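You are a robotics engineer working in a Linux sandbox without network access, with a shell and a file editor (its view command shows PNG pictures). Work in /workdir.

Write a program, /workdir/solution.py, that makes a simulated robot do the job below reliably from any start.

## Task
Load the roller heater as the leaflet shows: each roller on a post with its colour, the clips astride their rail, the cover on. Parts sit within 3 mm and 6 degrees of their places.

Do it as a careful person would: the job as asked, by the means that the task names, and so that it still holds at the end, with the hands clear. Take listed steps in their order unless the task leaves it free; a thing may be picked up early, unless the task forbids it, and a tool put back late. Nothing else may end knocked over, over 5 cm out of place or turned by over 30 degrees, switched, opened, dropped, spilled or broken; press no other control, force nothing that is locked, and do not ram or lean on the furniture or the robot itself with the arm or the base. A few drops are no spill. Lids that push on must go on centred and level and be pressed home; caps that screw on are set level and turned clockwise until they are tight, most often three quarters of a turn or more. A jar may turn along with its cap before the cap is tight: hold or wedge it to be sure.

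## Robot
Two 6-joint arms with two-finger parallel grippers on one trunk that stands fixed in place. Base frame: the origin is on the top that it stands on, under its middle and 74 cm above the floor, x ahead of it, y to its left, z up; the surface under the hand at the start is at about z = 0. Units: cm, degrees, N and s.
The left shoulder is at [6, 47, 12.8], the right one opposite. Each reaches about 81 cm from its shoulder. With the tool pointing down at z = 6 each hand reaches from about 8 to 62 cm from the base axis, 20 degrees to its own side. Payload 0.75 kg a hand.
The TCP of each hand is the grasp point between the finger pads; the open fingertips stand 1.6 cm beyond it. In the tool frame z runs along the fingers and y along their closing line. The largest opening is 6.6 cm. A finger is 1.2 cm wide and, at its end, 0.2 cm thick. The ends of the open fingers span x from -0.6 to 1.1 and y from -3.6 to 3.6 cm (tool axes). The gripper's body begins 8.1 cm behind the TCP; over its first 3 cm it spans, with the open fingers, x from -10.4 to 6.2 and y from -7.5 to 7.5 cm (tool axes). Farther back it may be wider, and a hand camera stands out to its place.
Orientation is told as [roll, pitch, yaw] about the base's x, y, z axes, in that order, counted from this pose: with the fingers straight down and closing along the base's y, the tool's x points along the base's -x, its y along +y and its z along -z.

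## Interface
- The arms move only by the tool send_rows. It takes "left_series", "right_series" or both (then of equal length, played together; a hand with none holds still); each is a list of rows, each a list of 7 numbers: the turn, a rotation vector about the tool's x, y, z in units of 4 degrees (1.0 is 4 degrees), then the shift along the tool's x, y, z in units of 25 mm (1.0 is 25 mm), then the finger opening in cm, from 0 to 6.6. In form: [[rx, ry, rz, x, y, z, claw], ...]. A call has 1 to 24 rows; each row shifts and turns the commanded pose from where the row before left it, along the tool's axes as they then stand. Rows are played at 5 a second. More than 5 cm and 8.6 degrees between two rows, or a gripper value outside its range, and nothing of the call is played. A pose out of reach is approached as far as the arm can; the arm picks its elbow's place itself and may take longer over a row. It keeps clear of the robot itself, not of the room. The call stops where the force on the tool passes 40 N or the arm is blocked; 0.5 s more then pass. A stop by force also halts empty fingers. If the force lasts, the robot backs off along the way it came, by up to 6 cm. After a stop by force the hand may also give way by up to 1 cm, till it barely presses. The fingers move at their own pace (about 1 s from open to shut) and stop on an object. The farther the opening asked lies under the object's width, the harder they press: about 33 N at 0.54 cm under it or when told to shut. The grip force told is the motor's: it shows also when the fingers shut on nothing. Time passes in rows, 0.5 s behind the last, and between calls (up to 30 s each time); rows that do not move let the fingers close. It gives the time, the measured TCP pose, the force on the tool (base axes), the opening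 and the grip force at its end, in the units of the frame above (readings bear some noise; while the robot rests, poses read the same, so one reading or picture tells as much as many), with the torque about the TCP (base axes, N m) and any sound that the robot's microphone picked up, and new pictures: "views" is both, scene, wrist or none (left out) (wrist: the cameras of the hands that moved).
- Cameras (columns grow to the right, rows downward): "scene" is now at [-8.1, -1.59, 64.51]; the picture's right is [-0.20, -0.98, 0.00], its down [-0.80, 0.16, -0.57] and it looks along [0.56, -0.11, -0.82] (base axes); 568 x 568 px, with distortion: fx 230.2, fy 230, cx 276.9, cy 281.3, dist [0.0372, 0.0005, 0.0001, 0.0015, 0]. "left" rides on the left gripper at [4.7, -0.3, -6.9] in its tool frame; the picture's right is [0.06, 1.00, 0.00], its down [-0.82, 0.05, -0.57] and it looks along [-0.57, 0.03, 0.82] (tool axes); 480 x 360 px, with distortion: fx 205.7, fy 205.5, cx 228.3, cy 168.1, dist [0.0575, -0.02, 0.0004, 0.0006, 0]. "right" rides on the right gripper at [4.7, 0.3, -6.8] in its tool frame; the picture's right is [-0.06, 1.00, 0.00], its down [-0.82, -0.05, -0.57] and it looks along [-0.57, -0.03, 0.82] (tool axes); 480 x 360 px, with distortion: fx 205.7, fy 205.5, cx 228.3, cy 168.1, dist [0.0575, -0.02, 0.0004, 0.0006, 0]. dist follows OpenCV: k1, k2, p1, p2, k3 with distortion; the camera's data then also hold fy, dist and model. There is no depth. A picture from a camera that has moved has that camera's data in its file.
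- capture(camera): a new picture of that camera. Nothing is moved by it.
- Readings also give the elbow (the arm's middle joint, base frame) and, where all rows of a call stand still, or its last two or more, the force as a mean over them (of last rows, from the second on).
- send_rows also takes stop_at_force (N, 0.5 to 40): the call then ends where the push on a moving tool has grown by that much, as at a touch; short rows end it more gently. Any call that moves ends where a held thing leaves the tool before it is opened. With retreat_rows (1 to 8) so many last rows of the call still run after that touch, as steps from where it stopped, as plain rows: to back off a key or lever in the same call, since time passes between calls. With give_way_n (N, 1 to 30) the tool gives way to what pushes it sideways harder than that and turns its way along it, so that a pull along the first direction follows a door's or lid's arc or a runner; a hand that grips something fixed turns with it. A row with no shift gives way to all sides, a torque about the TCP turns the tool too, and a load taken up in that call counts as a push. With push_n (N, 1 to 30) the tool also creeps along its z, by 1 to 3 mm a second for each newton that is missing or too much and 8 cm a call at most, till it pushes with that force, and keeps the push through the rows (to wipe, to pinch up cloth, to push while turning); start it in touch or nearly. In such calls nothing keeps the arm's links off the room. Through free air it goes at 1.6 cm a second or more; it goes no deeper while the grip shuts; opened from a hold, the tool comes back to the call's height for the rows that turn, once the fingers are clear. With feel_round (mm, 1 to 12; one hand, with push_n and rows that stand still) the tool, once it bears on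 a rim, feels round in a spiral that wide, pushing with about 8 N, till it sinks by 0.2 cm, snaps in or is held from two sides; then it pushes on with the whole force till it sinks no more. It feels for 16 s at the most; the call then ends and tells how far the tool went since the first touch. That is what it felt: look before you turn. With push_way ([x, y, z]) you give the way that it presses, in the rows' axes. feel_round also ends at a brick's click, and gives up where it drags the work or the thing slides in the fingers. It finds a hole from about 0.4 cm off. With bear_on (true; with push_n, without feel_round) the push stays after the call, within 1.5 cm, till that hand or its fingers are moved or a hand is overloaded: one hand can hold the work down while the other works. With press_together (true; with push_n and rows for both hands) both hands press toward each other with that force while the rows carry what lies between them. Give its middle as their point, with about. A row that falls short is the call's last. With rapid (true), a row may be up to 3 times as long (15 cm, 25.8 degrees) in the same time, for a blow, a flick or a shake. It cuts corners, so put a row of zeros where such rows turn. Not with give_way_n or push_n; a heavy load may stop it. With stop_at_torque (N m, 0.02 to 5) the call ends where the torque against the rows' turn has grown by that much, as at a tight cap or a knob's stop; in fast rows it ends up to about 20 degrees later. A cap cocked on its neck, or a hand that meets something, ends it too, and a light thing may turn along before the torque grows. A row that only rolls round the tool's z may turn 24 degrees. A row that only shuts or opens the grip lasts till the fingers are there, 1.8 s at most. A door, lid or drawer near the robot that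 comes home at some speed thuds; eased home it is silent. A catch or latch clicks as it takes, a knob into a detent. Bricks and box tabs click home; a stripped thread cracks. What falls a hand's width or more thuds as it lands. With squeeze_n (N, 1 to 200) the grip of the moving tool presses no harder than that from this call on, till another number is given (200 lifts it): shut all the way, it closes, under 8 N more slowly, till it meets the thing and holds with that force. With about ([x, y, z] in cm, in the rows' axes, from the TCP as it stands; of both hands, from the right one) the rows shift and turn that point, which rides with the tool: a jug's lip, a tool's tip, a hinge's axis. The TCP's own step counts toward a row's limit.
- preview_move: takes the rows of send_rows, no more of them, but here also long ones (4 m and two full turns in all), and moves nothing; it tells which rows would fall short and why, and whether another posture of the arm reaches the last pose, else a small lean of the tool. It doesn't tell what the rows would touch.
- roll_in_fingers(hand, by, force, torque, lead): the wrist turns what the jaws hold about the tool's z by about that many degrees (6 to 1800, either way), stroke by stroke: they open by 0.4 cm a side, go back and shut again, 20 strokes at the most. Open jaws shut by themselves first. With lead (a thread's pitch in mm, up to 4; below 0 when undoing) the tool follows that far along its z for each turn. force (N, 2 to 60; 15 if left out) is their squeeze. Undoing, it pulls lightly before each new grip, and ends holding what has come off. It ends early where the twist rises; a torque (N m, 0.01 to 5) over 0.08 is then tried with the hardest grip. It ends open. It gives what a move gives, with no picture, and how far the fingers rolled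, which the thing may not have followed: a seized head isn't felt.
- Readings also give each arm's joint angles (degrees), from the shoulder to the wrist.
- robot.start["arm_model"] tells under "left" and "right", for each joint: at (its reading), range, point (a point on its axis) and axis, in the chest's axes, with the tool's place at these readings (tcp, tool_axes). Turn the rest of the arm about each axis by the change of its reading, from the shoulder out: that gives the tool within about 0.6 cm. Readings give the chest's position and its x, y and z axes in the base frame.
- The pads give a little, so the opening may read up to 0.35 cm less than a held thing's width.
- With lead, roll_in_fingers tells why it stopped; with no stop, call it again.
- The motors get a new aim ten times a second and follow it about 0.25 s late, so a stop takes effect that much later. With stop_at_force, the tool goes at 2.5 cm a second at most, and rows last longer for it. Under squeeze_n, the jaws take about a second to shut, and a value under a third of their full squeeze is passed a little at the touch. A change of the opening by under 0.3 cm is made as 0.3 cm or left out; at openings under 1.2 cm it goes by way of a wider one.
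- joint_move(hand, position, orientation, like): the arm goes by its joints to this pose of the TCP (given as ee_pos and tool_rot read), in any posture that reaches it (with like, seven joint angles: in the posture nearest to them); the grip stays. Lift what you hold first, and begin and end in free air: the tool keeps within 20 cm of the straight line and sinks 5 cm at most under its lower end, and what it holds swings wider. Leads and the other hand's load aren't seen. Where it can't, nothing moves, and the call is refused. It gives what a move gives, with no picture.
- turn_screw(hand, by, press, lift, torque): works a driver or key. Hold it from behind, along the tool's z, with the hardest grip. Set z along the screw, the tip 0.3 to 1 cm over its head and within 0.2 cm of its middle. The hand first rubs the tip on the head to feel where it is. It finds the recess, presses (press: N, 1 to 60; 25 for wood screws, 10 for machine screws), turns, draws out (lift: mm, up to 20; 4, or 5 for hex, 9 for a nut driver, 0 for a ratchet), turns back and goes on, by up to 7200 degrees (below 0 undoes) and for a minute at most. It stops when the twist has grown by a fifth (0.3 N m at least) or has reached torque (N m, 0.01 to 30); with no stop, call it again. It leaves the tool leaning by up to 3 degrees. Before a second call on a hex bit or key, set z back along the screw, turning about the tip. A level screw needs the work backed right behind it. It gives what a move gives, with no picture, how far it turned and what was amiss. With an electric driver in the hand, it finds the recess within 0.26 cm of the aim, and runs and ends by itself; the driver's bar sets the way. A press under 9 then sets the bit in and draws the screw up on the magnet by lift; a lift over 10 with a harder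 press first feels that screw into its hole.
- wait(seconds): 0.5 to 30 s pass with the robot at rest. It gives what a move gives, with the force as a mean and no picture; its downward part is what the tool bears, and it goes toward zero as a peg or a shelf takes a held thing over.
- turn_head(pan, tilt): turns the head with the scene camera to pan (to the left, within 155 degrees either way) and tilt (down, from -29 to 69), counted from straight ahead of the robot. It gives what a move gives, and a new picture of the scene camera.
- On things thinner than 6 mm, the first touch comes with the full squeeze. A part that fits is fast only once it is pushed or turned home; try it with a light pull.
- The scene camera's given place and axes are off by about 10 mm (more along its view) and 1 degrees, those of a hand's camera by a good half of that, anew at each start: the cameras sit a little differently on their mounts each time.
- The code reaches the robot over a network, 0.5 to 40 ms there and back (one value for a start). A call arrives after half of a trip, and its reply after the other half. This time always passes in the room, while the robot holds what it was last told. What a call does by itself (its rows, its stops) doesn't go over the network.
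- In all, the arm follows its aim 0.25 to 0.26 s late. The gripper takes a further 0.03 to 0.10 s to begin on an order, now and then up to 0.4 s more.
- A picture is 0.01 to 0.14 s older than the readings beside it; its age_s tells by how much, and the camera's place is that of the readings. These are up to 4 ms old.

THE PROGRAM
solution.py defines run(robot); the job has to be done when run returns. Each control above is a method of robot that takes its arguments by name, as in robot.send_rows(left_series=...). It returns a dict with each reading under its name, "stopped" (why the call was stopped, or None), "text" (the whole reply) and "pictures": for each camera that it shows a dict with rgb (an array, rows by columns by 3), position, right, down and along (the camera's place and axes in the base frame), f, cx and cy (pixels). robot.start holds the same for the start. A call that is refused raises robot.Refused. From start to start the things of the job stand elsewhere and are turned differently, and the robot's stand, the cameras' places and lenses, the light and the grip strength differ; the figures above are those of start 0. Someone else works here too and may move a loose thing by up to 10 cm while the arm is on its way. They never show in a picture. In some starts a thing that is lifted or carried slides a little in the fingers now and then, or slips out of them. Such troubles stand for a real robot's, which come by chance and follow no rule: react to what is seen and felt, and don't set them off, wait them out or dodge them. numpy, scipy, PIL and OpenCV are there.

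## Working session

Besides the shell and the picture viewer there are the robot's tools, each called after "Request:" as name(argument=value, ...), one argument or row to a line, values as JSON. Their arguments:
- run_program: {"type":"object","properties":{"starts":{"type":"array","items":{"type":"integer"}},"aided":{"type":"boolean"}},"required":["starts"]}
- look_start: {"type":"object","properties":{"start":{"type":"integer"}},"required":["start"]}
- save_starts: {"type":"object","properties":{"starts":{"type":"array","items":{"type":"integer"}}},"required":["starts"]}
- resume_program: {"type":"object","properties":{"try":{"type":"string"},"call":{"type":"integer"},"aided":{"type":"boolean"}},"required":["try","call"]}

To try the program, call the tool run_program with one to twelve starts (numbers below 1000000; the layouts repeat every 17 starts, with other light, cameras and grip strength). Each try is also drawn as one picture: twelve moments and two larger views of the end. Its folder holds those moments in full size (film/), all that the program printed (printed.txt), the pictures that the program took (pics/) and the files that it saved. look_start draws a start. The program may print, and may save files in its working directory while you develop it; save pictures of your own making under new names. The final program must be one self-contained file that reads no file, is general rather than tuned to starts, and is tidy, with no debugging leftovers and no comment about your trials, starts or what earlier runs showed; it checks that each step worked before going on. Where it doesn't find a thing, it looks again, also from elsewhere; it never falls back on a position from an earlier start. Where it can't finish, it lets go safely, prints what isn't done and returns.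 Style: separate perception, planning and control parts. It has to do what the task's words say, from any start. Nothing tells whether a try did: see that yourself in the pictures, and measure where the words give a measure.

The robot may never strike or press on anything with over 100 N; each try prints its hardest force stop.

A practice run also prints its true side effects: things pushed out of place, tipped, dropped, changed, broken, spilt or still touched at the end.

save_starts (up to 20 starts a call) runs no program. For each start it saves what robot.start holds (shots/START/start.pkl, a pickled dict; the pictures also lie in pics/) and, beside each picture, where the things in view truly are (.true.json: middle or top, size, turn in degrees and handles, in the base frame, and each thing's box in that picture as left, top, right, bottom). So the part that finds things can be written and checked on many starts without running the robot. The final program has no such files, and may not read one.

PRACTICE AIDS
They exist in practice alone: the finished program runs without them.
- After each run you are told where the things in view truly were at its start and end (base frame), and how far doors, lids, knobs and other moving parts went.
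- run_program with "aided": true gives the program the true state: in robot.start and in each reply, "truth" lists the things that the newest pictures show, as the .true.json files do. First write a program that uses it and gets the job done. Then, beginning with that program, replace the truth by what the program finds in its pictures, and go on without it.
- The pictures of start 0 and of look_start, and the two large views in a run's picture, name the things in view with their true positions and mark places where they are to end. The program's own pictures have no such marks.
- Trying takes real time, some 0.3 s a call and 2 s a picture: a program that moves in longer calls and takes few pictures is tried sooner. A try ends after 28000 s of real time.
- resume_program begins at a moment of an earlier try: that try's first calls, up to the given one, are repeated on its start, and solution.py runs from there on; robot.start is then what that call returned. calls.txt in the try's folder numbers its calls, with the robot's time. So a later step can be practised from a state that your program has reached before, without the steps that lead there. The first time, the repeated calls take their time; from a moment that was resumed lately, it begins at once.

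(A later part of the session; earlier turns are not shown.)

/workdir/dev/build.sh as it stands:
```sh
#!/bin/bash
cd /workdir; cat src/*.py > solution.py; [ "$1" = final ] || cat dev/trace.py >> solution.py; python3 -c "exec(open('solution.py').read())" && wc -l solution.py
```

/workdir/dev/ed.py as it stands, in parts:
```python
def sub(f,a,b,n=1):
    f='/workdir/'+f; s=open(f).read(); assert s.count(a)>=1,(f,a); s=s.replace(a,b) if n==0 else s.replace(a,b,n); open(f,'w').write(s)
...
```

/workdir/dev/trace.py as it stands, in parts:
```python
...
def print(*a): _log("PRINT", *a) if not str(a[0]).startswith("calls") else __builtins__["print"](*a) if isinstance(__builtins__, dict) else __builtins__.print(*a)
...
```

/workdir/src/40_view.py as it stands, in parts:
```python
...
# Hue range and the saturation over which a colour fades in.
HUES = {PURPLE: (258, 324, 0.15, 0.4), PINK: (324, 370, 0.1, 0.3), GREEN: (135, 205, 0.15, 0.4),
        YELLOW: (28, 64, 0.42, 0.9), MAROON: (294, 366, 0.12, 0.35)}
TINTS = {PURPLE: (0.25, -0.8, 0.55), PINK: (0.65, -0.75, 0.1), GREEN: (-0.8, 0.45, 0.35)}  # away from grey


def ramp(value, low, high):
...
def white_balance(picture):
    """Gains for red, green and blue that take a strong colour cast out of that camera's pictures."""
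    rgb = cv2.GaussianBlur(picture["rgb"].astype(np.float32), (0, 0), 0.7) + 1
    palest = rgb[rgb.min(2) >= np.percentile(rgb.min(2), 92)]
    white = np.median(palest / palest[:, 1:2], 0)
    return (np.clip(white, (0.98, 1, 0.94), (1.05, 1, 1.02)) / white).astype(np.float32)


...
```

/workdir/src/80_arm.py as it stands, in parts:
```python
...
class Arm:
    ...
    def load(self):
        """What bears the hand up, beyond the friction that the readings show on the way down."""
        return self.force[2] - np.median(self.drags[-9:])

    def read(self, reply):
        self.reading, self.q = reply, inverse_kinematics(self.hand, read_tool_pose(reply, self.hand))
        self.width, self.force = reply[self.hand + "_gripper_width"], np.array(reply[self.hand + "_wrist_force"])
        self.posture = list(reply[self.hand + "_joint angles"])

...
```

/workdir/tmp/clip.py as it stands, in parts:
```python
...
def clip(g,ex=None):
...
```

```bash
cd /workdir && grep -n "_KEEP\|_FITS" dev/trace.py; sed -i "s/^        last={}$/        G['_KEEP']=False; G.pop('_KEEP'); G['_wrap'](G['Arm'],'look',lambda o,s: G['_VIEWS'].clear())/" tmp/var.py
cat > tmp/var2.py <<'EOF'
import pickle,glob,numpy as np,collections
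R=[]
for f in sorted(glob.glob('/workdir/tmp/var_0*.pkl')): N,r=pickle.load(open(f,'rb')); R+=r
print(' '*42,' | '.join('%-20s'%n for n in N))
def show(key):
    D=collections.defaultdict(list)
    for r in R: D[key(r)].append(r[5])
    for k,v in sorted(D.items()):
        if 'find_standing' in k: print('%-36s %4d '%(' '.join(k),len(v)),' | '.join('found %-14d'%sum(len(x[j]) for x in v) for j in range(len(N)))); continue
        ok=[x for x in v if all(x)]
        print('%-36s %4d '%(' '.join(k),len(v)),' | '.join('f%2d %.3f %.2f %.3f'%(sum(not x[j] for x in v),np.mean([x[j][0] for x in ok]),np.percentile([x[j][0] for x in ok],5),np.mean([x[j][1] for x in ok])) for j in range(len(N))))
show(lambda r:(r[2],r[3])); R=[r for r in R if r[2]!='find_standing']; show(lambda r:(r[0],r[4]))
EOF
python3 tmp/var2.py
export OMP_NUM_THREADS=1 OPENBLAS_NUM_THREADS=1
(cd tmp/w1; for r in 062_start188 062_start135 058_start183 058_start195; do python3 ../var.py $r; done > log 2>&1) & (cd tmp/w2; for r in 062_start196 062_start189 062_start186; do python3 ../var.py $r; done > log 2>&1); wait; python3 tmp/var2.py > tmp/var.txt
```

```text
36:_FITS = []
39:    _FITS.append((len(_CALLS), what, fit)) if globals().get('_KEEP') else None
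98:        if not globals().get('_KEEP'):
                                           A old                | B dead 324/324       | C dead 324/314       | D full 318/318       | E full 324/314      
find_held clip                         10  f 0 0.846 0.75 0.867 | f 0 0.846 0.75 0.866 | f 0 0.846 0.75 0.866 | f 0 0.838 0.75 0.873 | f 0 0.838 0.75 0.873
find_held cover                         2  f 0 0.810 0.75 0.874 | f 0 0.810 0.75 0.874 | f 0 0.810 0.75 0.874 | f 0 0.792 0.74 0.889 | f 0 0.792 0.74 0.889
find_held large purple roller          13  f 0 0.844 0.74 0.928 | f 0 0.843 0.74 0.927 | f 0 0.843 0.74 0.927 | f 0 0.843 0.74 0.923 | f 0 0.843 0.74 0.923
find_held medium pink roller            6  f 0 0.848 0.78 0.941 | f 0 0.846 0.78 0.926 | f 0 0.843 0.77 0.938 | f 0 0.844 0.77 0.935 | f 0 0.850 0.78 0.935
find_held small green roller            6  f 0 0.901 0.85 0.937 | f 0 0.901 0.85 0.937 | f 0 0.901 0.85 0.937 | f 0 0.899 0.85 0.938 | f 0 0.899 0.85 0.938
find_part clip                         18  f 1 0.848 0.78 0.878 | f 1 0.848 0.78 0.878 | f 1 0.848 0.78 0.878 | f 1 0.856 0.80 0.883 | f 1 0.856 0.80 0.883
find_part cover                         2  f 0 0.661 0.64 0.805 | f 0 0.661 0.64 0.805 | f 0 0.661 0.64 0.805 | f 0 0.674 0.65 0.815 | f 0 0.674 0.65 0.815
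find_part large purple roller           8  f 0 0.835 0.70 0.937 | f 0 0.835 0.70 0.938 | f 0 0.835 0.70 0.938 | f 0 0.827 0.69 0.927 | f 0 0.827 0.69 0.927
find_part medium pink roller            6  f 0 0.783 0.62 0.820 | f 0 0.700 0.59 0.782 | f 0 0.899 0.80 0.885 | f 0 0.894 0.80 0.903 | f 0 0.894 0.80 0.903
find_part small green roller            6  f 0 0.886 0.84 0.940 | f 0 0.885 0.84 0.939 | f 0 0.885 0.84 0.939 | f 0 0.883 0.83 0.926 | f 0 0.883 0.83 0.926
find_seated clip                        8  f 0 0.905 0.86 0.889 | f 0 0.906 0.86 0.888 | f 0 0.906 0.86 0.888 | f 0 0.906 0.86 0.892 | f 0 0.906 0.86 0.892
find_seated cover                       1  f 0 0.962 0.96 0.867 | f 0 0.962 0.96 0.867 | f 0 0.962 0.96 0.867 | f 0 0.962 0.96 0.919 | f 0 0.962 0.96 0.919
find_seated large purple roller         4  f 0 1.000 1.00 0.916 | f 0 1.000 1.00 0.915 | f 0 1.000 1.00 0.915 | f 0 1.000 1.00 0.892 | f 0 1.000 1.00 0.892
find_seated medium pink roller          4  f 1 0.712 0.50 0.646 | f 1 0.629 0.50 0.595 | f 0 0.954 0.94 0.726 | f 0 0.947 0.92 0.728 | f 0 0.947 0.92 0.726
find_seated small green roller          3  f 0 0.948 0.91 0.821 | f 0 0.948 0.91 0.823 | f 0 0.948 0.91 0.823 | f 0 0.954 0.92 0.828 | f 0 0.954 0.92 0.828
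find_standing clip                     15  found 16             | found 14             | found 14             | found 17             | found 17            
find_standing cover                     6  found 1              | found 1              | found 1              | found 1              | found 1             
find_standing large purple roller       2  found 4              | found 4              | found 4              | found 4              | found 4             
find_standing medium pink roller       10  found 6              | found 1              | found 12             | found 15             | found 15            
find_standing small green roller        1  found 3              | found 3              | found 3              | found 3              | found 3             
fit_heater heater                      54  f 0 0.893 0.78 0.000 | f 3 0.869 0.75 0.000 | f 0 0.909 0.84 0.000 | f 0 0.909 0.84 0.000 | f 0 0.908 0.84 0.000
062_start175 left                     116  f 2 0.873 0.70 0.570 | f 5 0.855 0.65 0.566 | f 1 0.893 0.77 0.576 | f 1 0.892 0.77 0.574 | f 1 0.892 0.77 0.574
062_start175 right                     35  f 0 0.852 0.72 0.601 | f 0 0.852 0.72 0.601 | f 0 0.852 0.72 0.601 | f 0 0.852 0.72 0.609 | f 0 0.852 0.72 0.609
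```

```bash
cd /workdir && cat tmp/var.txt; ls tmp/var_*
```

```text
                                           A old                | B dead 324/324       | C dead 324/314       | D full 318/318       | E full 324/314      
find_held clip                         52  f 0 0.837 0.75 0.896 | f 0 0.837 0.75 0.896 | f 0 0.837 0.75 0.896 | f 0 0.833 0.74 0.899 | f 0 0.833 0.74 0.899
find_held cover                        14  f 0 0.795 0.68 0.892 | f 0 0.795 0.68 0.892 | f 0 0.795 0.68 0.892 | f 0 0.790 0.67 0.892 | f 0 0.790 0.67 0.892
find_held large purple roller          72  f 5 0.794 0.51 0.824 | f 0 0.874 0.75 0.914 | f 0 0.874 0.75 0.914 | f 0 0.871 0.74 0.900 | f 0 0.880 0.75 0.917
find_held medium pink roller           38  f 0 0.821 0.72 0.905 | f 0 0.827 0.72 0.912 | f 0 0.825 0.72 0.911 | f 0 0.828 0.72 0.916 | f 0 0.829 0.72 0.915
find_held small green roller           40  f 0 0.897 0.81 0.919 | f 0 0.901 0.81 0.923 | f 0 0.901 0.81 0.923 | f 0 0.911 0.85 0.926 | f 0 0.911 0.85 0.926
find_part clip                         73  f 1 0.836 0.74 0.888 | f 1 0.836 0.74 0.888 | f 1 0.836 0.74 0.888 | f 1 0.840 0.75 0.889 | f 1 0.840 0.75 0.889
find_part cover                        13  f 0 0.697 0.65 0.884 | f 0 0.697 0.65 0.884 | f 0 0.697 0.65 0.884 | f 0 0.698 0.64 0.885 | f 0 0.698 0.64 0.885
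find_part large purple roller          76  f10 0.737 0.50 0.817 | f 1 0.829 0.66 0.894 | f 1 0.829 0.66 0.894 | f 1 0.813 0.64 0.879 | f 1 0.838 0.67 0.900
find_part medium pink roller           40  f 0 0.836 0.72 0.915 | f 0 0.824 0.64 0.910 | f 0 0.854 0.75 0.926 | f 0 0.856 0.75 0.926 | f 0 0.856 0.75 0.926
find_part small green roller           40  f 0 0.885 0.77 0.893 | f 0 0.887 0.77 0.901 | f 0 0.887 0.77 0.901 | f 0 0.892 0.78 0.906 | f 0 0.892 0.78 0.906
find_seated clip                       52  f 0 0.889 0.82 0.903 | f 0 0.889 0.82 0.903 | f 0 0.889 0.82 0.903 | f 0 0.889 0.82 0.904 | f 0 0.889 0.82 0.904
find_seated cover                       6  f 0 0.968 0.95 0.843 | f 0 0.968 0.95 0.843 | f 0 0.968 0.95 0.843 | f 0 0.965 0.95 0.849 | f 0 0.965 0.95 0.849
find_seated large purple roller        32  f 0 0.920 0.51 0.851 | f 0 0.990 0.97 0.893 | f 0 0.990 0.97 0.893 | f 0 0.990 0.97 0.890 | f 0 0.993 0.97 0.892
find_seated medium pink roller         19  f 1 0.905 0.64 0.700 | f 1 0.889 0.66 0.709 | f 0 0.943 0.80 0.726 | f 0 0.940 0.81 0.732 | f 0 0.940 0.81 0.730
find_seated small green roller         18  f 0 0.967 0.93 0.780 | f 0 0.967 0.93 0.784 | f 0 0.967 0.93 0.784 | f 0 0.967 0.92 0.786 | f 0 0.967 0.92 0.786
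find_standing clip                     51  found 52             | found 50             | found 50             | found 54             | found 54            
find_standing cover                    26  found 8              | found 8              | found 8              | found 8              | found 8             
find_standing large purple roller      24  found 37             | found 48             | found 48             | found 47             | found 48            
find_standing medium pink roller       29  found 38             | found 32             | found 44             | found 46             | found 46            
find_standing small green roller       21  found 31             | found 32             | found 32             | found 32             | found 32            
fit_heater heater                     328  f 0 0.886 0.77 0.000 | f 3 0.886 0.78 0.000 | f 0 0.892 0.79 0.000 | f 0 0.894 0.80 0.000 | f 0 0.893 0.80 0.000
058_start183 left                      24  f 1 0.931 0.88 0.679 | f 1 0.931 0.88 0.680 | f 1 0.931 0.88 0.680 | f 1 0.931 0.88 0.679 | f 1 0.931 0.88 0.679
058_start183 right                     16  f 0 0.908 0.83 0.567 | f 0 0.909 0.83 0.569 | f 0 0.909 0.83 0.569 | f 0 0.908 0.83 0.565 | f 0 0.908 0.83 0.567
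058_start195 left                      34  f 0 0.875 0.73 0.584 | f 0 0.883 0.75 0.594 | f 0 0.883 0.75 0.594 | f 0 0.880 0.74 0.589 | f 0 0.883 0.75 0.594
062_start135 left                      64  f 0 0.839 0.65 0.531 | f 0 0.852 0.70 0.553 | f 0 0.851 0.70 0.553 | f 0 0.848 0.69 0.546 | f 0 0.854 0.71 0.555
062_start135 right                     72  f 1 0.869 0.71 0.547 | f 0 0.876 0.75 0.555 | f 0 0.876 0.75 0.555 | f 0 0.874 0.75 0.552 | f 0 0.876 0.77 0.555
062_start175 left                     116  f 2 0.873 0.70 0.570 | f 5 0.855 0.65 0.566 | f 1 0.893 0.77 0.576 | f 1 0.892 0.77 0.574 | f 1 0.892 0.77 0.574
062_start175 right                     35  f 0 0.852 0.72 0.601 | f 0 0.852 0.72 0.601 | f 0 0.852 0.72 0.601 | f 0 0.852 0.72 0.609 | f 0 0.852 0.72 0.609
062_start186 left                      68  f 2 0.818 0.58 0.504 | f 0 0.845 0.72 0.531 | f 0 0.845 0.72 0.530 | f 0 0.844 0.71 0.525 | f 0 0.851 0.73 0.533
062_start186 right                     71  f 2 0.871 0.68 0.561 | f 0 0.877 0.73 0.564 | f 0 0.877 0.73 0.564 | f 0 0.873 0.70 0.564 | f 0 0.877 0.73 0.564
062_start188 left                      80  f 4 0.798 0.49 0.484 | f 0 0.891 0.76 0.530 | f 0 0.891 0.76 0.530 | f 0 0.892 0.78 0.532 | f 0 0.894 0.78 0.533
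062_start188 right                     51  f 0 0.887 0.75 0.578 | f 0 0.887 0.75 0.578 | f 0 0.887 0.75 0.578 | f 0 0.890 0.76 0.579 | f 0 0.890 0.76 0.579
062_start189 left                      77  f 2 0.833 0.58 0.532 | f 0 0.854 0.71 0.566 | f 0 0.854 0.71 0.565 | f 0 0.862 0.71 0.564 | f 0 0.866 0.73 0.573
062_start189 right                     60  f 0 0.862 0.71 0.584 | f 0 0.862 0.71 0.585 | f 0 0.862 0.71 0.585 | f 0 0.863 0.71 0.584 | f 0 0.863 0.71 0.585
062_start196 left                      36  f 3 0.778 0.52 0.574 | f 0 0.854 0.75 0.669 | f 0 0.854 0.75 0.667 | f 0 0.854 0.73 0.664 | f 0 0.868 0.78 0.673
062_start196 right                    109  f 0 0.893 0.74 0.543 | f 0 0.895 0.75 0.544 | f 0 0.895 0.75 0.544 | f 0 0.894 0.74 0.545 | f 0 0.894 0.74 0.545
tmp/var_058_start183.pkl
tmp/var_058_start195.pkl
tmp/var_062_start135.pkl
tmp/var_062_start175.pkl
tmp/var_062_start186.pkl
tmp/var_062_start188.pkl
tmp/var_062_start189.pkl
tmp/var_062_start196.pkl
```

```bash
cd /workdir && python3 - <<'EOF'
exec(open('/workdir/dev/ed.py').read())
sub('src/40_view.py',"PINK: (324, 370, 0.1, 0.3)","PINK: (314, 370, 0.1, 0.3)")
sub('src/40_view.py','''    white = np.median(palest / palest[:, 1:2], 0)
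    return (np.clip(white, (0.98, 1, 0.94), (1.05, 1, 1.02)) / white).astype(np.float32)
''','''    return WARM_WHITE / np.median(palest / palest[:, 1:2], 0)
''')
sub('src/40_view.py',"that take a strong colour cast out","that take the colour cast out")
sub('src/40_view.py','''# away from grey
''','''# away from grey
WARM_WHITE = np.float32([1.02, 1.0, 0.96])  # how white looks in the light for which the hues are given
''')
EOF
dev/build.sh; python3 dev/hues.py x; python3 - <<'EOF'
import numpy as np
R=np.load('/workdir/tmp/hues.npy'); np.set_printoptions(suppress=True,linewidth=150)
for c in range(3):
    print(c,[np.nanpercentile(R[R[:,1]==c,2+j],(0,5,50,95,100)).round(0).tolist() for j in range(5)])
W=R[R[:,1]<2]
for j in (2,3,6):
    o=W[np.isfinite(W[:,j])]; o=o[np.argsort(o[:,j])]; print(o[[0,1,-2,-1],:7].round(0))
EOF
```

```text
2381 solution.py
large roller         n214 [280.59 284.07 292.7  303.65 311.12] sd 5.87 given cast 5.83 [ 291. -256. -180.]
medium roller        n192 [337.39 340.59 345.34 350.63 355.86] sd 3.15 given cast 3.14 [346. -69. -13.]
small roller         n203 [159.11 162.33 166.81 172.11 174.34] sd 2.80 given cast 2.79 [166.  58.   3.]
roller clip          n153 [34.25 37.99 40.93 43.55 45.4 ] sd 1.80 given cast 1.80 [ 42. -15.  17.]
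clear roller cover   n118 [306.77 312.71 323.61 333.74 341.15] sd 6.50 given cast 6.49 [ 318.   51. -109.]
white r/g            n231 [1.   1.01 1.02 1.02 1.03] sd 0.00 given cast 0.00 [1. 1. 0.]
white b/g            n231 [0.95 0.96 0.96 0.96 1.  ] sd 0.01 given cast 0.00 [ 1. -0.  1.]
[[188.     0.   291.08 345.09 169.57    nan    nan   1.02   0.96]]
[[189.     0.   299.8  350.83 161.98    nan    nan   1.02   0.96]]
[[196.     0.   299.39 349.92 164.66    nan    nan   1.02   0.96]]
[[183.     0.   288.98 341.82 167.53    nan    nan   1.02   0.96]]
[[180.     0.   291.78 346.08 166.5   37.58    nan   1.02   0.96]]
[[186.     0.   305.54 350.42 160.85    nan    nan   1.02   0.96]]
[[195.     0.   296.27 346.02 163.25    nan    nan   1.02   0.96]]
0 [[281.0, 282.0, 292.0, 303.0, 308.0], [338.0, 342.0, 345.0, 350.0, 351.0], [160.0, 162.0, 167.0, 172.0, 174.0], [34.0, 35.0, 38.0, 40.0, 41.0], [nan, nan, nan, nan, nan]]
1 [[287.0, 287.0, 295.0, 305.0, 307.0], [342.0, 343.0, 347.0, 353.0, 356.0], [160.0, 162.0, 167.0, 170.0, 172.0], [37.0, 38.0, 40.0, 43.0, 45.0], [316.0, 317.0, 326.0, 337.0, 339.0]]
2 [[282.0, 285.0, 292.0, 300.0, 311.0], [337.0, 340.0, 345.0, 349.0, 354.0], [159.0, 163.0, 167.0, 172.0, 174.0], [39.0, 39.0, 42.0, 44.0, 45.0], [307.0, 311.0, 321.0, 330.0, 341.0]]
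[[175.   0. 281. 339. 174.  nan  nan]
 [ 10.   0. 282. 338. 174.  41.  nan]
 [153.   1. 307.  nan  nan  45. 324.]
 [197.   0. 308. 350. 163.  39.  nan]]
[[ 10.   0. 282. 338. 174.  41.  nan]
 [175.   0. 281. 339. 174.  nan  nan]
 [128.   1.  nan 354. 164.  40.  nan]
 [  9.   1.  nan 356. 160.  41.  nan]]
[[  2.   1. 288. 344. 171.  39. 316.]
 [ 14.   1. 287. 343. 172.  43. 316.]
 [119.   1. 297. 344.  nan  42. 339.]
 [  4.   1. 297. 347.  nan  40. 339.]]
numpy/lib/_nanfunctions_impl.py:1406: RuntimeWarning: All-NaN slice encountered
  return _nanquantile_unchecked(
```

```bash
cd /workdir && dev/build.sh final && rm -rf tmp/src_v18 && cp -r src tmp/src_v18 && cp solution.py tmp/final_v18.py && md5sum solution.py && awk 'length>120{print FILENAME": "FNR}' solution.py; grep -n -i -E "truth|trial|debug|open\(|pickle|start [0-9]|TODO" solution.py; head -40 solution.py; cat dev/measure.py
```

```text
2267 solution.py
a00b8ee6f1871e6900b6859a7a02211a  solution.py
"""Load a hot-roller heater: rollers on their posts, clips on the rail, cover on.

The file has four parts:
  geometry    poses, the arm's kinematics and the shapes of the things
  perception  finding things in pictures and fitting their edges; calibration
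  planning    choosing a hand, a grasp and, where no hand reaches both ends, a stopover
  control     moving the arms, picking, seating, checking, and the job itself
Lengths are in cm and angles in degrees. A pose is a 4 x 4 matrix.
"""
import copy
import functools
import itertools
from collections import Counter, namedtuple

import cv2
import numpy as np
from scipy.optimize import least_squares
from scipy.spatial.transform import Rotation

# =============================================================================
# Geometry
# =============================================================================

X, Y, Z = np.eye(3)
HANDS = ("left", "right")
SIDE = {"left": 1, "right": -1}
TOOL_DOWN = np.diag([-1.0, 1.0, -1.0])


def unit(v):
    return v / np.maximum(np.linalg.norm(v, axis=-1, keepdims=True), 1e-9)


def wrap(angle, period=360):
    return (angle + period / 2) % period - period / 2


def turn(axis, angle):
    """The rotation about axis 0, 1 or 2."""
    c, s = np.cos(np.radians(angle)), np.sin(np.radians(angle))
# reads lines: start | hx hy yaw | 10 x (x y z) | 4 x (x y z yaw) | cover x y z yaw ; prints worst offsets from the places
import sys, numpy as np
R=[(-10.2+5*k,3.5) for k in range(4)],[(-10.6+3.8*k,-3.8) for k in range(3)],[(0.5+3.1*k,-3.8) for k in range(3)]
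C=[(10.4,-4.5+3*k) for k in range(4)]
for l in sys.stdin:
    if not l.strip(): continue
    s,h,r,c,v=[np.array(p.split(),float) for p in l.split('|')]
    r=r.reshape(-1,3); c=c.reshape(-1,4); best=None
    for yaw in h[2]+np.linspace(-.5,.5,11):      # the told yaw is rounded to 1 degree
        a=np.radians(yaw); M=np.array([[np.cos(a),-np.sin(a)],[np.sin(a),np.cos(a)]])
        loc=lambda p:(p[:2]-h[:2])@M
        dr=[np.hypot(min(np.linalg.norm(loc(p)-q) for q in R[g]),p[2]-8.1) for p,g in zip(r,[0]*4+[1]*3+[2]*3)]
        dc=[np.hypot(min(np.linalg.norm(loc(p)-q) for q in C),p[2]-6.9) for p in c]
        dv=np.hypot(np.linalg.norm(loc(v)),v[2]-9.4)
        k=np.square(dr+dc).sum()
        if best is None or k<best[0]: best=(k,max(dr),max(dc),dv)
    w=lambda x:abs((x-h[2]+90)%180-90)
    print('%d rollers %.2f clips %.2f (%d deg) cover %.2f (%d deg)'%(s[0],best[1],best[2],w(c[:,3]).max(),best[3],w(v[3])))
```

Request:
run_program(
  starts=[199,201,202,203,204,205,206,207,208,209,210,211],
)

```text
start 199: the program ran to its end; ended at 1142 s after 894 calls; force stops 0; side effects: none; picture: runs/063_start199/film.png
truly, at the start (base frame, cm): roller heater middle [31.4, -14.7, 4.8], turned -16.0 degrees; large roller middle [46.6, 20.3, 3.7], turned 117.0 degrees; large roller middle [39.8, 11.0, 3.7], turned -90.0 degrees; large roller middle [24.7, 16.2, 3.7], turned 64.0 degrees; large roller middle [26.3, 26.5, 3.7], turned -90.0 degrees; medium roller middle [31.7, 20.1, 3.7], turned 99.0 degrees; medium roller middle [35.8, 27.0, 3.7], turned -90.0 degrees; medium roller middle [30.4, 14.1, 3.7], turned -27.0 degrees; small roller middle [52.7, 13.7, 3.1], turned 106.0 degrees; small roller middle [39.8, 20.0, 3.7], turned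 -90.0 degrees; small roller middle [33.9, 8.3, 3.7], turned -6.0 degrees; roller clip middle [31.8, -34.4, 2.5], turned 107.0 degrees; roller clip middle [22.7, -37.9, 2.5], turned 171.0 degrees; roller clip middle [26.2, -45.0, 2.5], turned -92.0 degrees; roller clip middle [26.5, -53.9, 2.5], turned 70.0 degrees; clear roller cover middle [42.9, -42.4, 5.7], turned -92.0 degrees
truly, at the end (base frame, cm): roller heater middle [31.3, -14.7, 4.8], turned -16.0 degrees; large roller middle [32.1, -11.3, 8.1], turned 70.0 degrees; large roller middle [22.5, -8.6, 8.1], turned -87.0 degrees; large roller middle [36.9, -12.6, 8.1], turned 18.0 degrees; large roller middle [27.2, -9.9, 8.1], turned -84.0 degrees; medium roller middle [23.7, -16.5, 8.1], turned -28.0 degrees; medium roller middle [27.3, -17.5, 8.1], turned -136.0 degrees; medium roller middle [20.1, -15.4, 8.1], turned -44.0 degrees; small roller middle [36.7, -20.2, 8.1], turned -88.0 degrees; small roller middle [30.7, -18.5, 8.1], turned 144.0 degrees; small roller middle [33.6, -19.3, 8.1], turned -46.0 degrees; roller clip middle [40.8, -19.0, 6.9], turned 163.0 degrees; roller clip middle [42.5, -13.2, 6.9], turned 164.0 degrees; roller clip middle [41.7, -16.2, 6.9], turned -16.0 degrees; roller clip middle [40.1, -21.8, 7.0], turned 164.0 degrees; clear roller cover middle [31.2, -14.7, 9.4], turned 164.0 degrees
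a clip has moved

start 201: the program ran to its end; ended at 1042 s after 934 calls; force stops 1, the hardest at 40 N; side effects: none; picture: runs/063_start201/film.png
truly, at the start (base frame, cm): roller heater middle [32.8, -2.8, 4.8], turned -2.0 degrees; large roller middle [46.3, 33.7, 3.7], turned 19.0 degrees; large roller middle [40.1, 23.0, 3.7], turned 22.0 degrees; large roller middle [38.6, 11.7, 3.1], turned -163.0 degrees; large roller middle [26.3, 36.5, 3.7], turned -90.0 degrees; medium roller middle [46.4, 25.7, 3.7], turned 15.0 degrees; medium roller middle [35.8, 37.0, 3.7], turned -90.0 degrees; medium roller middle [33.0, 11.8, 3.1], turned -91.0 degrees; small roller middle [46.4, 18.0, 3.7], turned -173.0 degrees; small roller middle [39.8, 30.0, 3.7], turned -90.0 degrees; small roller middle [32.7, 21.2, 3.7], turned -90.0 degrees; roller clip middle [23.6, -22.9, 2.5], turned 165.0 degrees; roller clip middle [32.7, -21.6, 2.5], turned -151.0 degrees; roller clip middle [26.8, -35.5, 2.5], turned -90.0 degrees; roller clip middle [24.3, -39.8, 2.5], turned 144.0 degrees; clear roller cover middle [43.4, -32.5, 5.7], turned -90.0 degrees
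truly, at the end (base frame, cm): roller heater middle [33.1, -3.1, 4.8], turned -3.0 degrees; large roller middle [33.1, 0.4, 8.1], turned -74.0 degrees; large roller middle [38.1, 0.1, 8.1], turned 50.0 degrees; large roller middle [28.2, 0.7, 8.1], turned -155.0 degrees; large roller middle [23.2, 0.9, 8.1], turned -153.0 degrees; medium roller middle [22.3, -6.3, 8.1], turned 12.0 degrees; medium roller middle [29.9, -6.7, 8.1], turned -115.0 degrees; medium roller middle [26.1, -6.5, 8.1], turned -73.0 degrees; small roller middle [36.5, -7.1, 8.1], turned -177.0 degrees; small roller middle [39.6, -7.3, 8.1], turned -114.0 degrees; small roller middle [33.4, -6.9, 8.1], turned -65.0 degrees; roller clip middle [43.7, 0.7, 6.9], turned 177.0 degrees; roller clip middle [43.3, -8.1, 6.9], turned 178.0 degrees; roller clip middle [43.4, -5.2, 6.9], turned -3.0 degrees; roller clip middle [43.6, -2.2, 6.9], turned 178.0 degrees; clear roller cover middle [33.1, -3.1, 9.4], turned 177.0 degrees
a clip has moved
the right arm stopped short: stopped (right hand): the force on the tool passed its limit at 40 N (the readings are from after the stop); the commanded pose is now the measured one

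start 202: the program ran to its end; ended at 940 s after 792 calls; force stops 0; side effects: none; picture: runs/063_start202/film.png
truly, at the start (base frame, cm): roller heater middle [29.2, -0.3, 4.8], turned -91.0 degrees; large roller middle [47.0, 38.6, 3.7], turned 67.0 degrees; large roller middle [41.8, 13.5, 3.1], turned 60.0 degrees; large roller middle [32.8, 29.0, 3.7], turned -90.0 degrees; large roller middle [26.3, 36.5, 3.7], turned -90.0 degrees; medium roller middle [47.9, 31.4, 3.7], turned -173.0 degrees; medium roller middle [35.8, 37.0, 3.7], turned -90.0 degrees; medium roller middle [27.7, 28.4, 3.7], turned 161.0 degrees; small roller middle [47.1, 20.8, 3.7], turned -90.0 degrees; small roller middle [41.1, 34.3, 3.7], turned -129.0 degrees; small roller middle [24.7, 21.3, 3.7], turned 133.0 degrees; roller clip middle [23.4, -20.8, 2.5], turned 63.0 degrees; roller clip middle [30.9, -24.0, 2.5], turned -105.0 degrees; roller clip middle [26.8, -35.5, 2.5], turned -90.0 degrees; roller clip middle [26.8, -41.5, 2.5], turned -90.0 degrees; clear roller cover middle [43.4, -32.5, 5.7], turned -90.0 degrees
truly, at the end (base frame, cm): roller heater middle [29.1, -0.4, 4.8], turned -91.0 degrees; large roller middle [32.4, -5.3, 8.1], turned -13.0 degrees; large roller middle [32.5, -0.3, 8.1], turned 30.0 degrees; large roller middle [32.7, 4.7, 8.1], turned -116.0 degrees; large roller middle [32.8, 9.7, 8.1], turned -89.0 degrees; medium roller middle [25.4, 6.4, 8.1], turned 95.0 degrees; medium roller middle [25.5, 10.2, 8.1], turned -71.0 degrees; medium roller middle [25.4, 2.6, 8.1], turned -178.0 degrees; small roller middle [25.2, -7.1, 8.1], turned -137.0 degrees; small roller middle [25.2, -3.9, 8.1], turned 141.0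 degrees; small roller middle [25.2, -0.8, 8.1], turned 102.0 degrees; roller clip middle [27.4, -10.8, 6.9], turned 90.0 degrees; roller clip middle [24.4, -10.7, 6.9], turned -91.0 degrees; roller clip middle [33.3, -10.9, 6.9], turned -91.0 degrees; roller clip middle [30.4, -10.9, 7.0], turned -91.0 degrees; clear roller cover middle [29.1, -0.4, 9.4], turned -91.0 degrees
the left arm stopped short: stopped in row 9 (left hand): the held thing left the tool; the commanded pose is now the measured one
a clip has moved
a clip has moved

start 203: the program ran to its end; ended at 906 s after 788 calls; force stops 0; side effects: none; picture: runs/063_start203/film.png
truly, at the start (base frame, cm): roller heater middle [30.2, -9.8, 4.8], turned -93.0 degrees; large roller middle [43.5, 24.3, 3.7], turned 24.0 degrees; large roller middle [40.6, 8.5, 3.7], turned 5.0 degrees; large roller middle [31.6, 16.4, 3.7], turned 72.0 degrees; large roller middle [26.3, 26.5, 3.7], turned -90.0 degrees; medium roller middle [24.5, 21.4, 3.7], turned 117.0 degrees; medium roller middle [35.8, 27.0, 3.7], turned -90.0 degrees; medium roller middle [23.7, 15.1, 3.7], turned -77.0 degrees; small roller middle [49.6, 9.2, 3.7], turned 80.0 degrees; small roller middle [42.0, 15.9, 3.7], turned 147.0 degrees; small roller middle [35.9, 11.3, 3.7], turned 165.0 degrees; roller clip middle [32.0, -35.7, 2.5], turned 108.0 degrees; roller clip middle [32.0, -40.7, 2.5], turned -94.0 degrees; roller clip middle [25.2, -47.6, 2.5], turned 111.0 degrees; roller clip middle [24.5, -53.3, 2.5], turned -77.0 degrees; clear roller cover middle [42.7, -42.3, 5.7], turned -93.0 degrees
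truly, at the end (base frame, cm): roller heater middle [30.0, -9.9, 4.8], turned -94.0 degrees; large roller middle [33.5, -9.9, 8.1], turned -18.0 degrees; large roller middle [33.2, -14.9, 8.1], turned -9.0 degrees; large roller middle [33.8, -4.9, 8.1], turned 84.0 degrees; large roller middle [34.2, 0.0, 8.1], turned -77.0 degrees; medium roller middle [26.4, -6.6, 8.1], turned 130.0 degrees; medium roller middle [27.0, 0.9, 8.1], turned -75.0 degrees; medium roller middle [26.7, -2.9, 8.1], turned -102.0 degrees; small roller middle [26.2, -10.1, 8.1], turned -15.0 degrees; small roller middle [26.0, -13.2, 8.1], turned 117.0 degrees; small roller middle [25.7, -16.3, 8.1], turned 159.0 degrees; roller clip middle [24.9, -19.9, 7.0], turned 86.0 degrees; roller clip middle [30.8, -20.4, 6.9], turned -94.0 degrees; roller clip middle [33.8, -20.6, 7.0], turned 85.0 degrees; roller clip middle [27.8, -20.1, 6.9], turned -93.0 degrees; clear roller cover middle [30.0, -9.9, 9.4], turned -94.0 degrees
a clip has moved

start 204: the program ran to its end; ended at 1035 s after 799 calls; force stops 0; side effects: none; picture: runs/063_start204/film.png
truly, at the start (base frame, cm): roller heater middle [23.9, -9.5, 4.8], turned 87.0 degrees; large roller middle [48.6, 26.2, 3.7], turned 151.0 degrees; large roller middle [38.9, 1.2, 3.1], turned -33.0 degrees; large roller middle [32.8, 19.0, 3.7], turned -90.0 degrees; large roller middle [26.3, 26.5, 3.7], turned -90.0 degrees; medium roller middle [47.5, 16.0, 3.7], turned 78.0 degrees; medium roller middle [35.8, 27.0, 3.7], turned -90.0 degrees; medium roller middle [28.5, 11.0, 3.7], turned 177.0 degrees; small roller middle [39.6, 22.2, 3.7], turned -90.0 degrees; small roller middle [26.9, 21.9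, 3.7], turned -180.0 degrees; small roller middle [28.1, 17.5, 3.7], turned -15.0 degrees; roller clip middle [29.8, -33.5, 2.5], turned -94.0 degrees; roller clip middle [30.5, -39.8, 2.5], turned 21.0 degrees; roller clip middle [26.8, -45.5, 2.5], turned -90.0 degrees; roller clip middle [26.8, -51.5, 2.5], turned -90.0 degrees; clear roller cover middle [43.4, -42.5, 5.7], turned -90.0 degrees
truly, at the end (base frame, cm): roller heater middle [14.4, -12.2, 4.8], turned 90.0 degrees; large roller middle [10.9, -7.4, 8.1], turned 90.0 degrees; large roller middle [10.9, -22.3, 8.1], turned -114.0 degrees; large roller middle [10.9, -17.4, 8.1], turned -109.0 degrees; large roller middle [10.9, -12.4, 8.1], turned 32.0 degrees; medium roller middle [18.1, -18.9, 8.1], turned 86.0 degrees; medium roller middle [18.2, -22.7, 8.1], turned -150.0 degrees; medium roller middle [18.2, -15.2, 8.1], turned 155.0 degrees; small roller middle [18.2, -11.7, 8.1], turned -119.0 degrees; small roller middle [18.2, -8.6, 8.1], turned 120.0 degrees; small roller middle [18.2, -5.4, 8.1], turned -60.0 degrees; roller clip middle [19.0, -1.8, 6.9], turned -91.0 degrees; roller clip middle [13.0, -1.8, 6.9], turned -90.0 degrees; roller clip middle [16.0, -1.8, 6.9], turned -91.0 degrees; roller clip middle [10.0, -1.7, 6.9], turned -91.0 degrees; clear roller cover middle [14.4, -12.3, 9.4], turned -90.0 degrees
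the views of the heater disagree
a clip has moved

start 205: the program ran to its end; ended at 998 s after 790 calls; force stops 1, the hardest at 40 N; side effects: none; picture: runs/063_start205/film.png
truly, at the start (base frame, cm): roller heater middle [21.5, -6.7, 4.8], turned 179.0 degrees; large roller middle [36.7, 34.7, 3.7], turned 126.0 degrees; large roller middle [34.8, 16.0, 3.7], turned -90.0 degrees; large roller middle [24.4, 24.4, 3.7], turned -171.0 degrees; large roller middle [21.3, 31.5, 3.7], turned -90.0 degrees; medium roller middle [41.2, 20.2, 3.7], turned -139.0 degrees; medium roller middle [30.8, 32.0, 3.7], turned -90.0 degrees; medium roller middle [23.7, 17.9, 3.7], turned 125.0 degrees; small roller middle [39.6, 14.7, 3.7], turned -39.0 degrees; small roller middle [37.8, 26.1, 3.7], turned 30.0 degrees; small roller middle [22.7, 9.3, 3.1], turned 76.0 degrees; roller clip middle [20.2, -31.0, 2.5], turned -142.0 degrees; roller clip middle [25.6, -35.8, 2.5], turned -45.0 degrees; roller clip middle [21.8, -40.5, 2.5], turned -90.0 degrees; roller clip middle [21.8, -46.5, 2.5], turned -90.0 degrees; clear roller cover middle [38.4, -37.5, 5.7], turned -90.0 degrees
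truly, at the end (base frame, cm): roller heater middle [21.5, -6.5, 4.8], turned 179.0 degrees; large roller middle [16.6, -9.8, 8.1], turned 85.0 degrees; large roller middle [31.7, -10.1, 8.1], turned -127.0 degrees; large roller middle [21.6, -9.9, 8.1], turned 162.0 degrees; large roller middle [26.7, -10.0, 8.1], turned -103.0 degrees; medium roller middle [28.4, -2.7, 8.1], turned -92.0 degrees; medium roller middle [24.6, -2.7, 8.1], turned -111.0 degrees; medium roller middle [32.2, -2.9, 8.1], turned 84.0 degrees; small roller middle [21.1, -2.7, 8.1], turned 2.0 degrees; small roller middle [18.0, -2.6, 8.1], turned 19.0 degrees; small roller middle [14.8, -2.6, 8.1], turned 137.0 degrees; roller clip middle [11.1, -4.9, 6.9], turned 180.0 degrees; roller clip middle [11.1, -1.8, 6.9], turned -1.0 degrees; roller clip middle [11.1, -7.7, 7.0], turned 0.0 degrees; roller clip middle [11.0, -10.8, 6.9], turned -1.0 degrees; clear roller cover middle [21.5, -6.4, 9.4], turned 179.0 degrees
a clip has moved
the left arm stopped short: stopped (left hand): the force on the tool passed its limit at 40 N (the readings are from after the stop); the commanded pose is now the measured one
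a clip has moved
a clip has moved

start 206: the program ran to its end; ended at 805 s after 673 calls; force stops 0; side effects: none; picture: runs/063_start206/film.png
truly, at the start (base frame, cm): roller heater middle [23.7, -7.7, 4.8], turned -155.0 degrees; large roller middle [43.0, 20.6, 3.7], turned 174.0 degrees; large roller middle [33.0, 15.5, 3.7], turned -94.0 degrees; large roller middle [25.3, 23.3, 3.7], turned 107.0 degrees; large roller middle [21.3, 31.5, 3.7], turned -90.0 degrees; medium roller middle [41.7, 26.0, 3.7], turned 83.0 degrees; medium roller middle [30.8, 32.0, 3.7], turned -90.0 degrees; medium roller middle [33.1, 8.5, 3.1], turned 4.0 degrees; small roller middle [42.1, 15.8, 3.7], turned -90.0 degrees; small roller middle [31.6, 25.2, 3.7], turned -169.0 degrees; small roller middle [25.1, 8.9, 3.1], turned 72.0 degrees; roller clip middle [26.7, -31.6, 2.5], turned -125.0 degrees; roller clip middle [25.1, -25.4, 2.5], turned 135.0 degrees; roller clip middle [21.8, -40.5, 2.5], turned -90.0 degrees; roller clip middle [21.8, -46.5, 2.5], turned -90.0 degrees; clear roller cover middle [38.4, -37.5, 5.7], turned -90.0 degrees
truly, at the end (base frame, cm): roller heater middle [23.7, -7.7, 4.8], turned -155.0 degrees; large roller middle [29.9, -8.6, 8.1], turned 147.0 degrees; large roller middle [20.8, -12.9, 8.1], turned -109.0 degrees; large roller middle [25.3, -10.8, 8.1], turned 72.0 degrees; large roller middle [34.4, -6.5, 8.1], turned -101.0 degrees; medium roller middle [31.6, 0.2, 8.1], turned 38.0 degrees; medium roller middle [24.8, -3.0, 8.1], turned -114.0 degrees; medium roller middle [28.3, -1.4, 8.1], turned -70.0 degrees; small roller middle [21.6, -4.4, 8.1], turned 178.0 degrees; small roller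 middle [18.8, -5.8, 8.1], turned 104.0 degrees; small roller middle [15.9, -7.1, 8.1], turned 25.0 degrees; roller clip middle [13.6, -10.7, 7.0], turned 25.0 degrees; roller clip middle [12.3, -8.0, 7.0], turned -157.0 degrees; roller clip middle [14.8, -13.3, 7.0], turned 25.0 degrees; roller clip middle [16.1, -16.1, 6.9], turned 25.0 degrees; clear roller cover middle [23.6, -7.6, 9.4], turned -155.0 degrees
a clip has moved
a clip has moved
a clip has moved

start 207: the program ran to its end; ended at 890 s after 763 calls; force stops 0; side effects: none; picture: runs/063_start207/film.png
truly, at the start (base frame, cm): roller heater middle [28.3, -3.4, 4.8], turned 165.0 degrees; large roller middle [46.7, 39.6, 3.7], turned -176.0 degrees; large roller middle [39.8, 21.0, 3.7], turned -90.0 degrees; large roller middle [34.1, 19.9, 3.7], turned -67.0 degrees; large roller middle [26.3, 36.5, 3.7], turned -90.0 degrees; medium roller middle [26.5, 30.6, 3.7], turned -104.0 degrees; medium roller middle [35.8, 37.0, 3.7], turned -90.0 degrees; medium roller middle [24.0, 24.2, 3.7], turned -59.0 degrees; small roller middle [48.0, 24.2, 3.7], turned 74.0 degrees; small roller middle [41.4, 39.8, 3.7], turned 180.0 degrees; small roller middle [37.4, 11.4, 3.1], turned 135.0 degrees; roller clip middle [24.3, -26.9, 2.5], turned 29.0 degrees; roller clip middle [30.4, -25.5, 2.5], turned -29.0 degrees; roller clip middle [26.1, -37.4, 2.5], turned -106.0 degrees; roller clip middle [23.0, -44.4, 2.5], turned -140.0 degrees; clear roller cover middle [42.3, -33.2, 5.7], turned -93.0 degrees
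truly, at the end (base frame, cm): roller heater middle [28.2, -3.7, 4.8], turned 167.0 degrees; large roller middle [27.6, -7.2, 8.1], turned 142.0 degrees; large roller middle [37.3, -9.4, 8.1], turned 158.0 degrees; large roller middle [32.5, -8.3, 8.1], turned -59.0 degrees; large roller middle [22.8, -6.0, 8.1], turned -83.0 degrees; medium roller middle [35.7, -1.6, 8.1], turned -76.0 degrees; medium roller middle [39.4, -2.4, 8.1], turned -132.0 degrees; medium roller middle [32.0, -0.7, 8.1], turned -51.0 degrees; small roller middle [22.6, 1.6, 8.1], turned 35.0 degrees; small roller middle [25.6, 0.8, 8.1], turned 138.0 degrees; small roller middle [28.6, 0.1, 8.1], turned 174.0 degrees; roller clip middle [18.5, 0.2, 6.9], turned -13.0 degrees; roller clip middle [17.8, -2.7, 7.0], turned -16.0 degrees; roller clip middle [19.2, 3.1, 6.9], turned -13.0 degrees; roller clip middle [17.1, -5.6, 7.0], turned 166.0 degrees; clear roller cover middle [28.3, -3.7, 9.4], turned 167.0 degrees

start 208: the program ran to its end; ended at 819 s after 695 calls; force stops 0; side effects: none; picture: runs/063_start208/film.png
truly, at the start (base frame, cm): roller heater middle [26.2, -2.2, 4.8], turned -8.0 degrees; large roller middle [46.3, 37.0, 3.7], turned -90.0 degrees; large roller middle [38.7, 23.3, 3.7], turned -136.0 degrees; large roller middle [32.6, 26.3, 3.7], turned 5.0 degrees; large roller middle [26.3, 36.5, 3.7], turned -90.0 degrees; medium roller middle [46.9, 31.8, 3.7], turned 138.0 degrees; medium roller middle [35.8, 37.0, 3.7], turned -90.0 degrees; medium roller middle [26.3, 21.0, 3.7], turned -90.0 degrees; small roller middle [49.6, 20.1, 3.7], turned -39.0 degrees; small roller middle [40.9, 35.7, 3.7], turned 107.0 degrees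; small roller middle [27.4, 28.9, 3.7], turned 151.0 degrees; roller clip middle [37.8, -16.8, 1.9], turned 109.0 degrees; roller clip middle [30.0, -25.6, 2.5], turned -95.0 degrees; roller clip middle [25.8, -38.2, 2.5], turned -92.0 degrees; roller clip middle [25.7, -44.2, 2.5], turned -92.0 degrees; clear roller cover middle [42.5, -35.7, 5.7], turned -92.0 degrees
truly, at the end (base frame, cm): roller heater middle [26.2, -2.2, 4.8], turned -8.0 degrees; large roller middle [31.3, 0.7, 8.1], turned -89.0 degrees; large roller middle [16.5, 2.7, 8.1], turned 165.0 degrees; large roller middle [26.4, 1.3, 8.1], turned -53.0 degrees; large roller middle [21.4, 1.9, 8.1], turned -70.0 degrees; medium roller middle [18.9, -5.1, 8.1], turned 142.0 degrees; medium roller middle [22.6, -5.5, 8.1], turned -129.0 degrees; medium roller middle [15.1, -4.6, 8.1], turned -127.0 degrees; small roller middle [26.1, -6.0, 8.1], turned -69.0 degrees; small roller middle [32.3, -6.8, 8.1], turned 104.0 degrees; small roller middle [29.2, -6.4, 8.1], turned 156.0 degrees; roller clip middle [35.9, -8.0, 6.9], turned 171.0 degrees; roller clip middle [36.7, -2.0, 6.9], turned -7.0 degrees; roller clip middle [37.1, 0.8, 6.9], turned -7.0 degrees; roller clip middle [36.3, -5.0, 6.9], turned -8.0 degrees; clear roller cover middle [26.1, -2.2, 9.4], turned 172.0 degrees
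a clip has moved

start 209: the program ran to its end; ended at 889 s after 775 calls; force stops 0; side effects: none; picture: runs/063_start209/film.png
truly, at the start (base frame, cm): roller heater middle [30.5, -0.4, 4.8], turned 142.0 degrees; large roller middle [46.6, 29.3, 3.7], turned -163.0 degrees; large roller middle [40.6, 18.5, 3.7], turned -40.0 degrees; large roller middle [35.6, 28.5, 3.7], turned 129.0 degrees; large roller middle [26.3, 36.5, 3.7], turned -90.0 degrees; medium roller middle [40.2, 39.9, 3.7], turned -172.0 degrees; medium roller middle [35.8, 37.0, 3.7], turned -90.0 degrees; medium roller middle [34.9, 18.7, 3.7], turned -162.0 degrees; small roller middle [49.2, 40.4, 3.7], turned -45.0 degrees; small roller middle [45.1, 34.8, 3.7], turned 17.0 degrees; small roller middle [28.5, 28.3, 3.7], turned 5.0 degrees; roller clip middle [23.6, -21.7, 2.5], turned 146.0 degrees; roller clip middle [32.0, -28.0, 2.5], turned 133.0 degrees; roller clip middle [26.4, -34.6, 2.5], turned -91.0 degrees; roller clip middle [26.2, -40.6, 2.5], turned -91.0 degrees; clear roller cover middle [43.0, -31.9, 5.7], turned -91.0 degrees
truly, at the end (base frame, cm): roller heater middle [30.5, -0.4, 4.8], turned 142.0 degrees; large roller middle [24.5, -0.2, 8.1], turned -120.0 degrees; large roller middle [32.4, -6.3, 8.1], turned -88.0 degrees; large roller middle [28.5, -3.3, 8.1], turned 39.0 degrees; large roller middle [36.4, -9.4, 8.1], turned -125.0 degrees; medium roller middle [38.2, -1.6, 8.1], turned 158.0 degrees; medium roller middle [35.2, 0.7, 8.1], turned 170.0 degrees; medium roller middle [41.2, -3.9, 8.1], turned 179.0 degrees; small roller middle [27.5, 6.8, 8.1], turned -98.0 degrees; small roller middle [32.5, 2.9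, 8.1], turned 28.0 degrees; small roller middle [30.0, 4.8, 8.1], turned -34.0 degrees; roller clip middle [21.4, 4.9, 7.0], turned 143.0 degrees; roller clip middle [19.5, 2.5, 7.0], turned 141.0 degrees; roller clip middle [23.2, 7.1, 6.9], turned -38.0 degrees; roller clip middle [25.0, 9.5, 6.9], turned -39.0 degrees; clear roller cover middle [30.6, -0.4, 9.4], turned -38.0 degrees
a clip has moved
the cover has shifted in the hand

start 210: the program ran to its end; ended at 652 s after 343 calls; force stops 0; side effects: none; picture: runs/063_start210/film.png
truly, at the start (base frame, cm): roller heater middle [26.2, -0.1, 4.8], turned 174.0 degrees; large roller middle [47.2, 28.8, 3.7], turned -174.0 degrees; large roller middle [33.1, 24.1, 3.7], turned -1.0 degrees; large roller middle [26.0, 26.6, 3.7], turned -134.0 degrees; large roller middle [26.3, 36.5, 3.7], turned -90.0 degrees; medium roller middle [40.8, 34.2, 3.7], turned -76.0 degrees; medium roller middle [35.8, 37.0, 3.7], turned -90.0 degrees; medium roller middle [31.6, 12.3, 3.1], turned 83.0 degrees; small roller middle [47.0, 18.3, 3.7], turned -179.0 degrees; small roller middle [42.7, 26.6, 3.7], turned 2.0 degrees; small roller middle [33.0, 18.6, 3.7], turned 67.0 degrees; roller clip middle [28.4, -14.6, 1.9], turned 43.0 degrees; roller clip middle [31.9, -22.4, 2.5], turned 177.0 degrees; roller clip middle [25.7, -32.1, 2.5], turned 75.0 degrees; roller clip middle [24.1, -39.0, 2.5], turned -5.0 degrees; clear roller cover middle [42.4, -33.8, 5.7], turned -94.0 degrees
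truly, at the end (base frame, cm): roller heater middle [26.2, -0.1, 4.8], turned 174.0 degrees; large roller middle [21.1, -3.1, 8.1], turned 131.0 degrees; large roller middle [31.1, -4.1, 8.1], turned -49.0 degrees; large roller middle [26.0, -3.6, 8.1], turned 170.0 degrees; large roller middle [36.1, -4.5, 8.1], turned -155.0 degrees; medium roller middle [40.8, 34.2, 3.7], turned -76.0 degrees; medium roller middle [35.8, 37.0, 3.7], turned -90.0 degrees; medium roller middle [31.6, 12.3, 3.1], turned 83.0 degrees; small roller middle [47.0, 18.3, 3.7], turned -179.0 degrees; small roller middle [42.7, 26.6, 3.7], turned 2.0 degrees; small roller middle [33.0, 18.6, 3.7], turned 67.0 degrees; roller clip middle [28.4, -14.6, 1.9], turned 43.0 degrees; roller clip middle [31.9, -22.4, 2.5], turned 177.0 degrees; roller clip middle [25.7, -32.1, 2.5], turned 75.0 degrees; roller clip middle [24.1, -39.0, 2.5], turned -5.0 degrees; clear roller cover middle [42.4, -33.8, 5.7], turned -94.0 degrees
the heater is not where it was
a medium pink roller is not where it was
a medium pink roller is not where it was
a medium pink roller is not where it was
a medium pink roller is not where it was
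a medium pink roller is not where it was
not done: 3 x medium pink roller not in place
not done: 3 x small green roller not in place
not done: 4 x clip not in place
not done: 1 x cover not in place

start 211: the program ran to its end; ended at 723 s after 661 calls; force stops 0; side effects: none; picture: runs/063_start211/film.png
truly, at the start (base frame, cm): roller heater middle [27.7, 0.2, 4.8], turned -84.0 degrees; large roller middle [48.0, 21.5, 3.7], turned -150.0 degrees; large roller middle [35.0, 27.0, 3.7], turned 175.0 degrees; large roller middle [28.7, 29.4, 3.7], turned -159.0 degrees; large roller middle [26.3, 36.5, 3.7], turned -90.0 degrees; medium roller middle [47.4, 29.0, 3.7], turned -157.0 degrees; medium roller middle [35.8, 37.0, 3.7], turned -90.0 degrees; medium roller middle [26.3, 21.0, 3.7], turned -90.0 degrees; small roller middle [41.5, 35.3, 3.7], turned -111.0 degrees; small roller middle [47.2, 37.6, 3.7], turned -49.0 degrees; small roller middle [35.1, 20.5, 3.7], turned 86.0 degrees; roller clip middle [23.7, -21.7, 2.5], turned 87.0 degrees; roller clip middle [29.9, -29.6, 2.5], turned 167.0 degrees; roller clip middle [26.8, -35.5, 2.5], turned -90.0 degrees; roller clip middle [26.8, -41.5, 2.5], turned -90.0 degrees; clear roller cover middle [43.4, -32.5, 5.7], turned -90.0 degrees
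truly, at the end (base frame, cm): roller heater middle [27.7, 0.2, 4.8], turned -84.0 degrees; large roller middle [31.6, -4.2, 8.1], turned 136.0 degrees; large roller middle [30.7, 5.7, 8.1], turned 161.0 degrees; large roller middle [30.2, 10.7, 8.1], turned -143.0 degrees; large roller middle [31.2, 0.8, 8.1], turned -85.0 degrees; medium roller middle [23.3, 6.5, 8.1], turned 140.0 degrees; medium roller middle [23.7, 2.8, 8.1], turned 155.0 degrees; medium roller middle [22.9, 10.3, 8.1], turned -34.0 degrees; small roller middle [24.3, -3.8, 8.1], turned 144.0 degrees; small roller middle [24.7, -6.9, 8.1], turned -114.0 degrees; small roller middle [24.0, -0.7, 8.1], turned 75.0 degrees; roller clip middle [30.3, -10.0, 6.9], turned 97.0 degrees; roller clip middle [24.4, -10.6, 7.0], turned 95.0 degrees; roller clip middle [33.3, -9.7, 7.0], turned -84.0 degrees; roller clip middle [27.3, -10.3, 6.9], turned -84.0 degrees; clear roller cover middle [27.7, 0.1, 9.4], turned -84.0 degrees
a clip has moved
```

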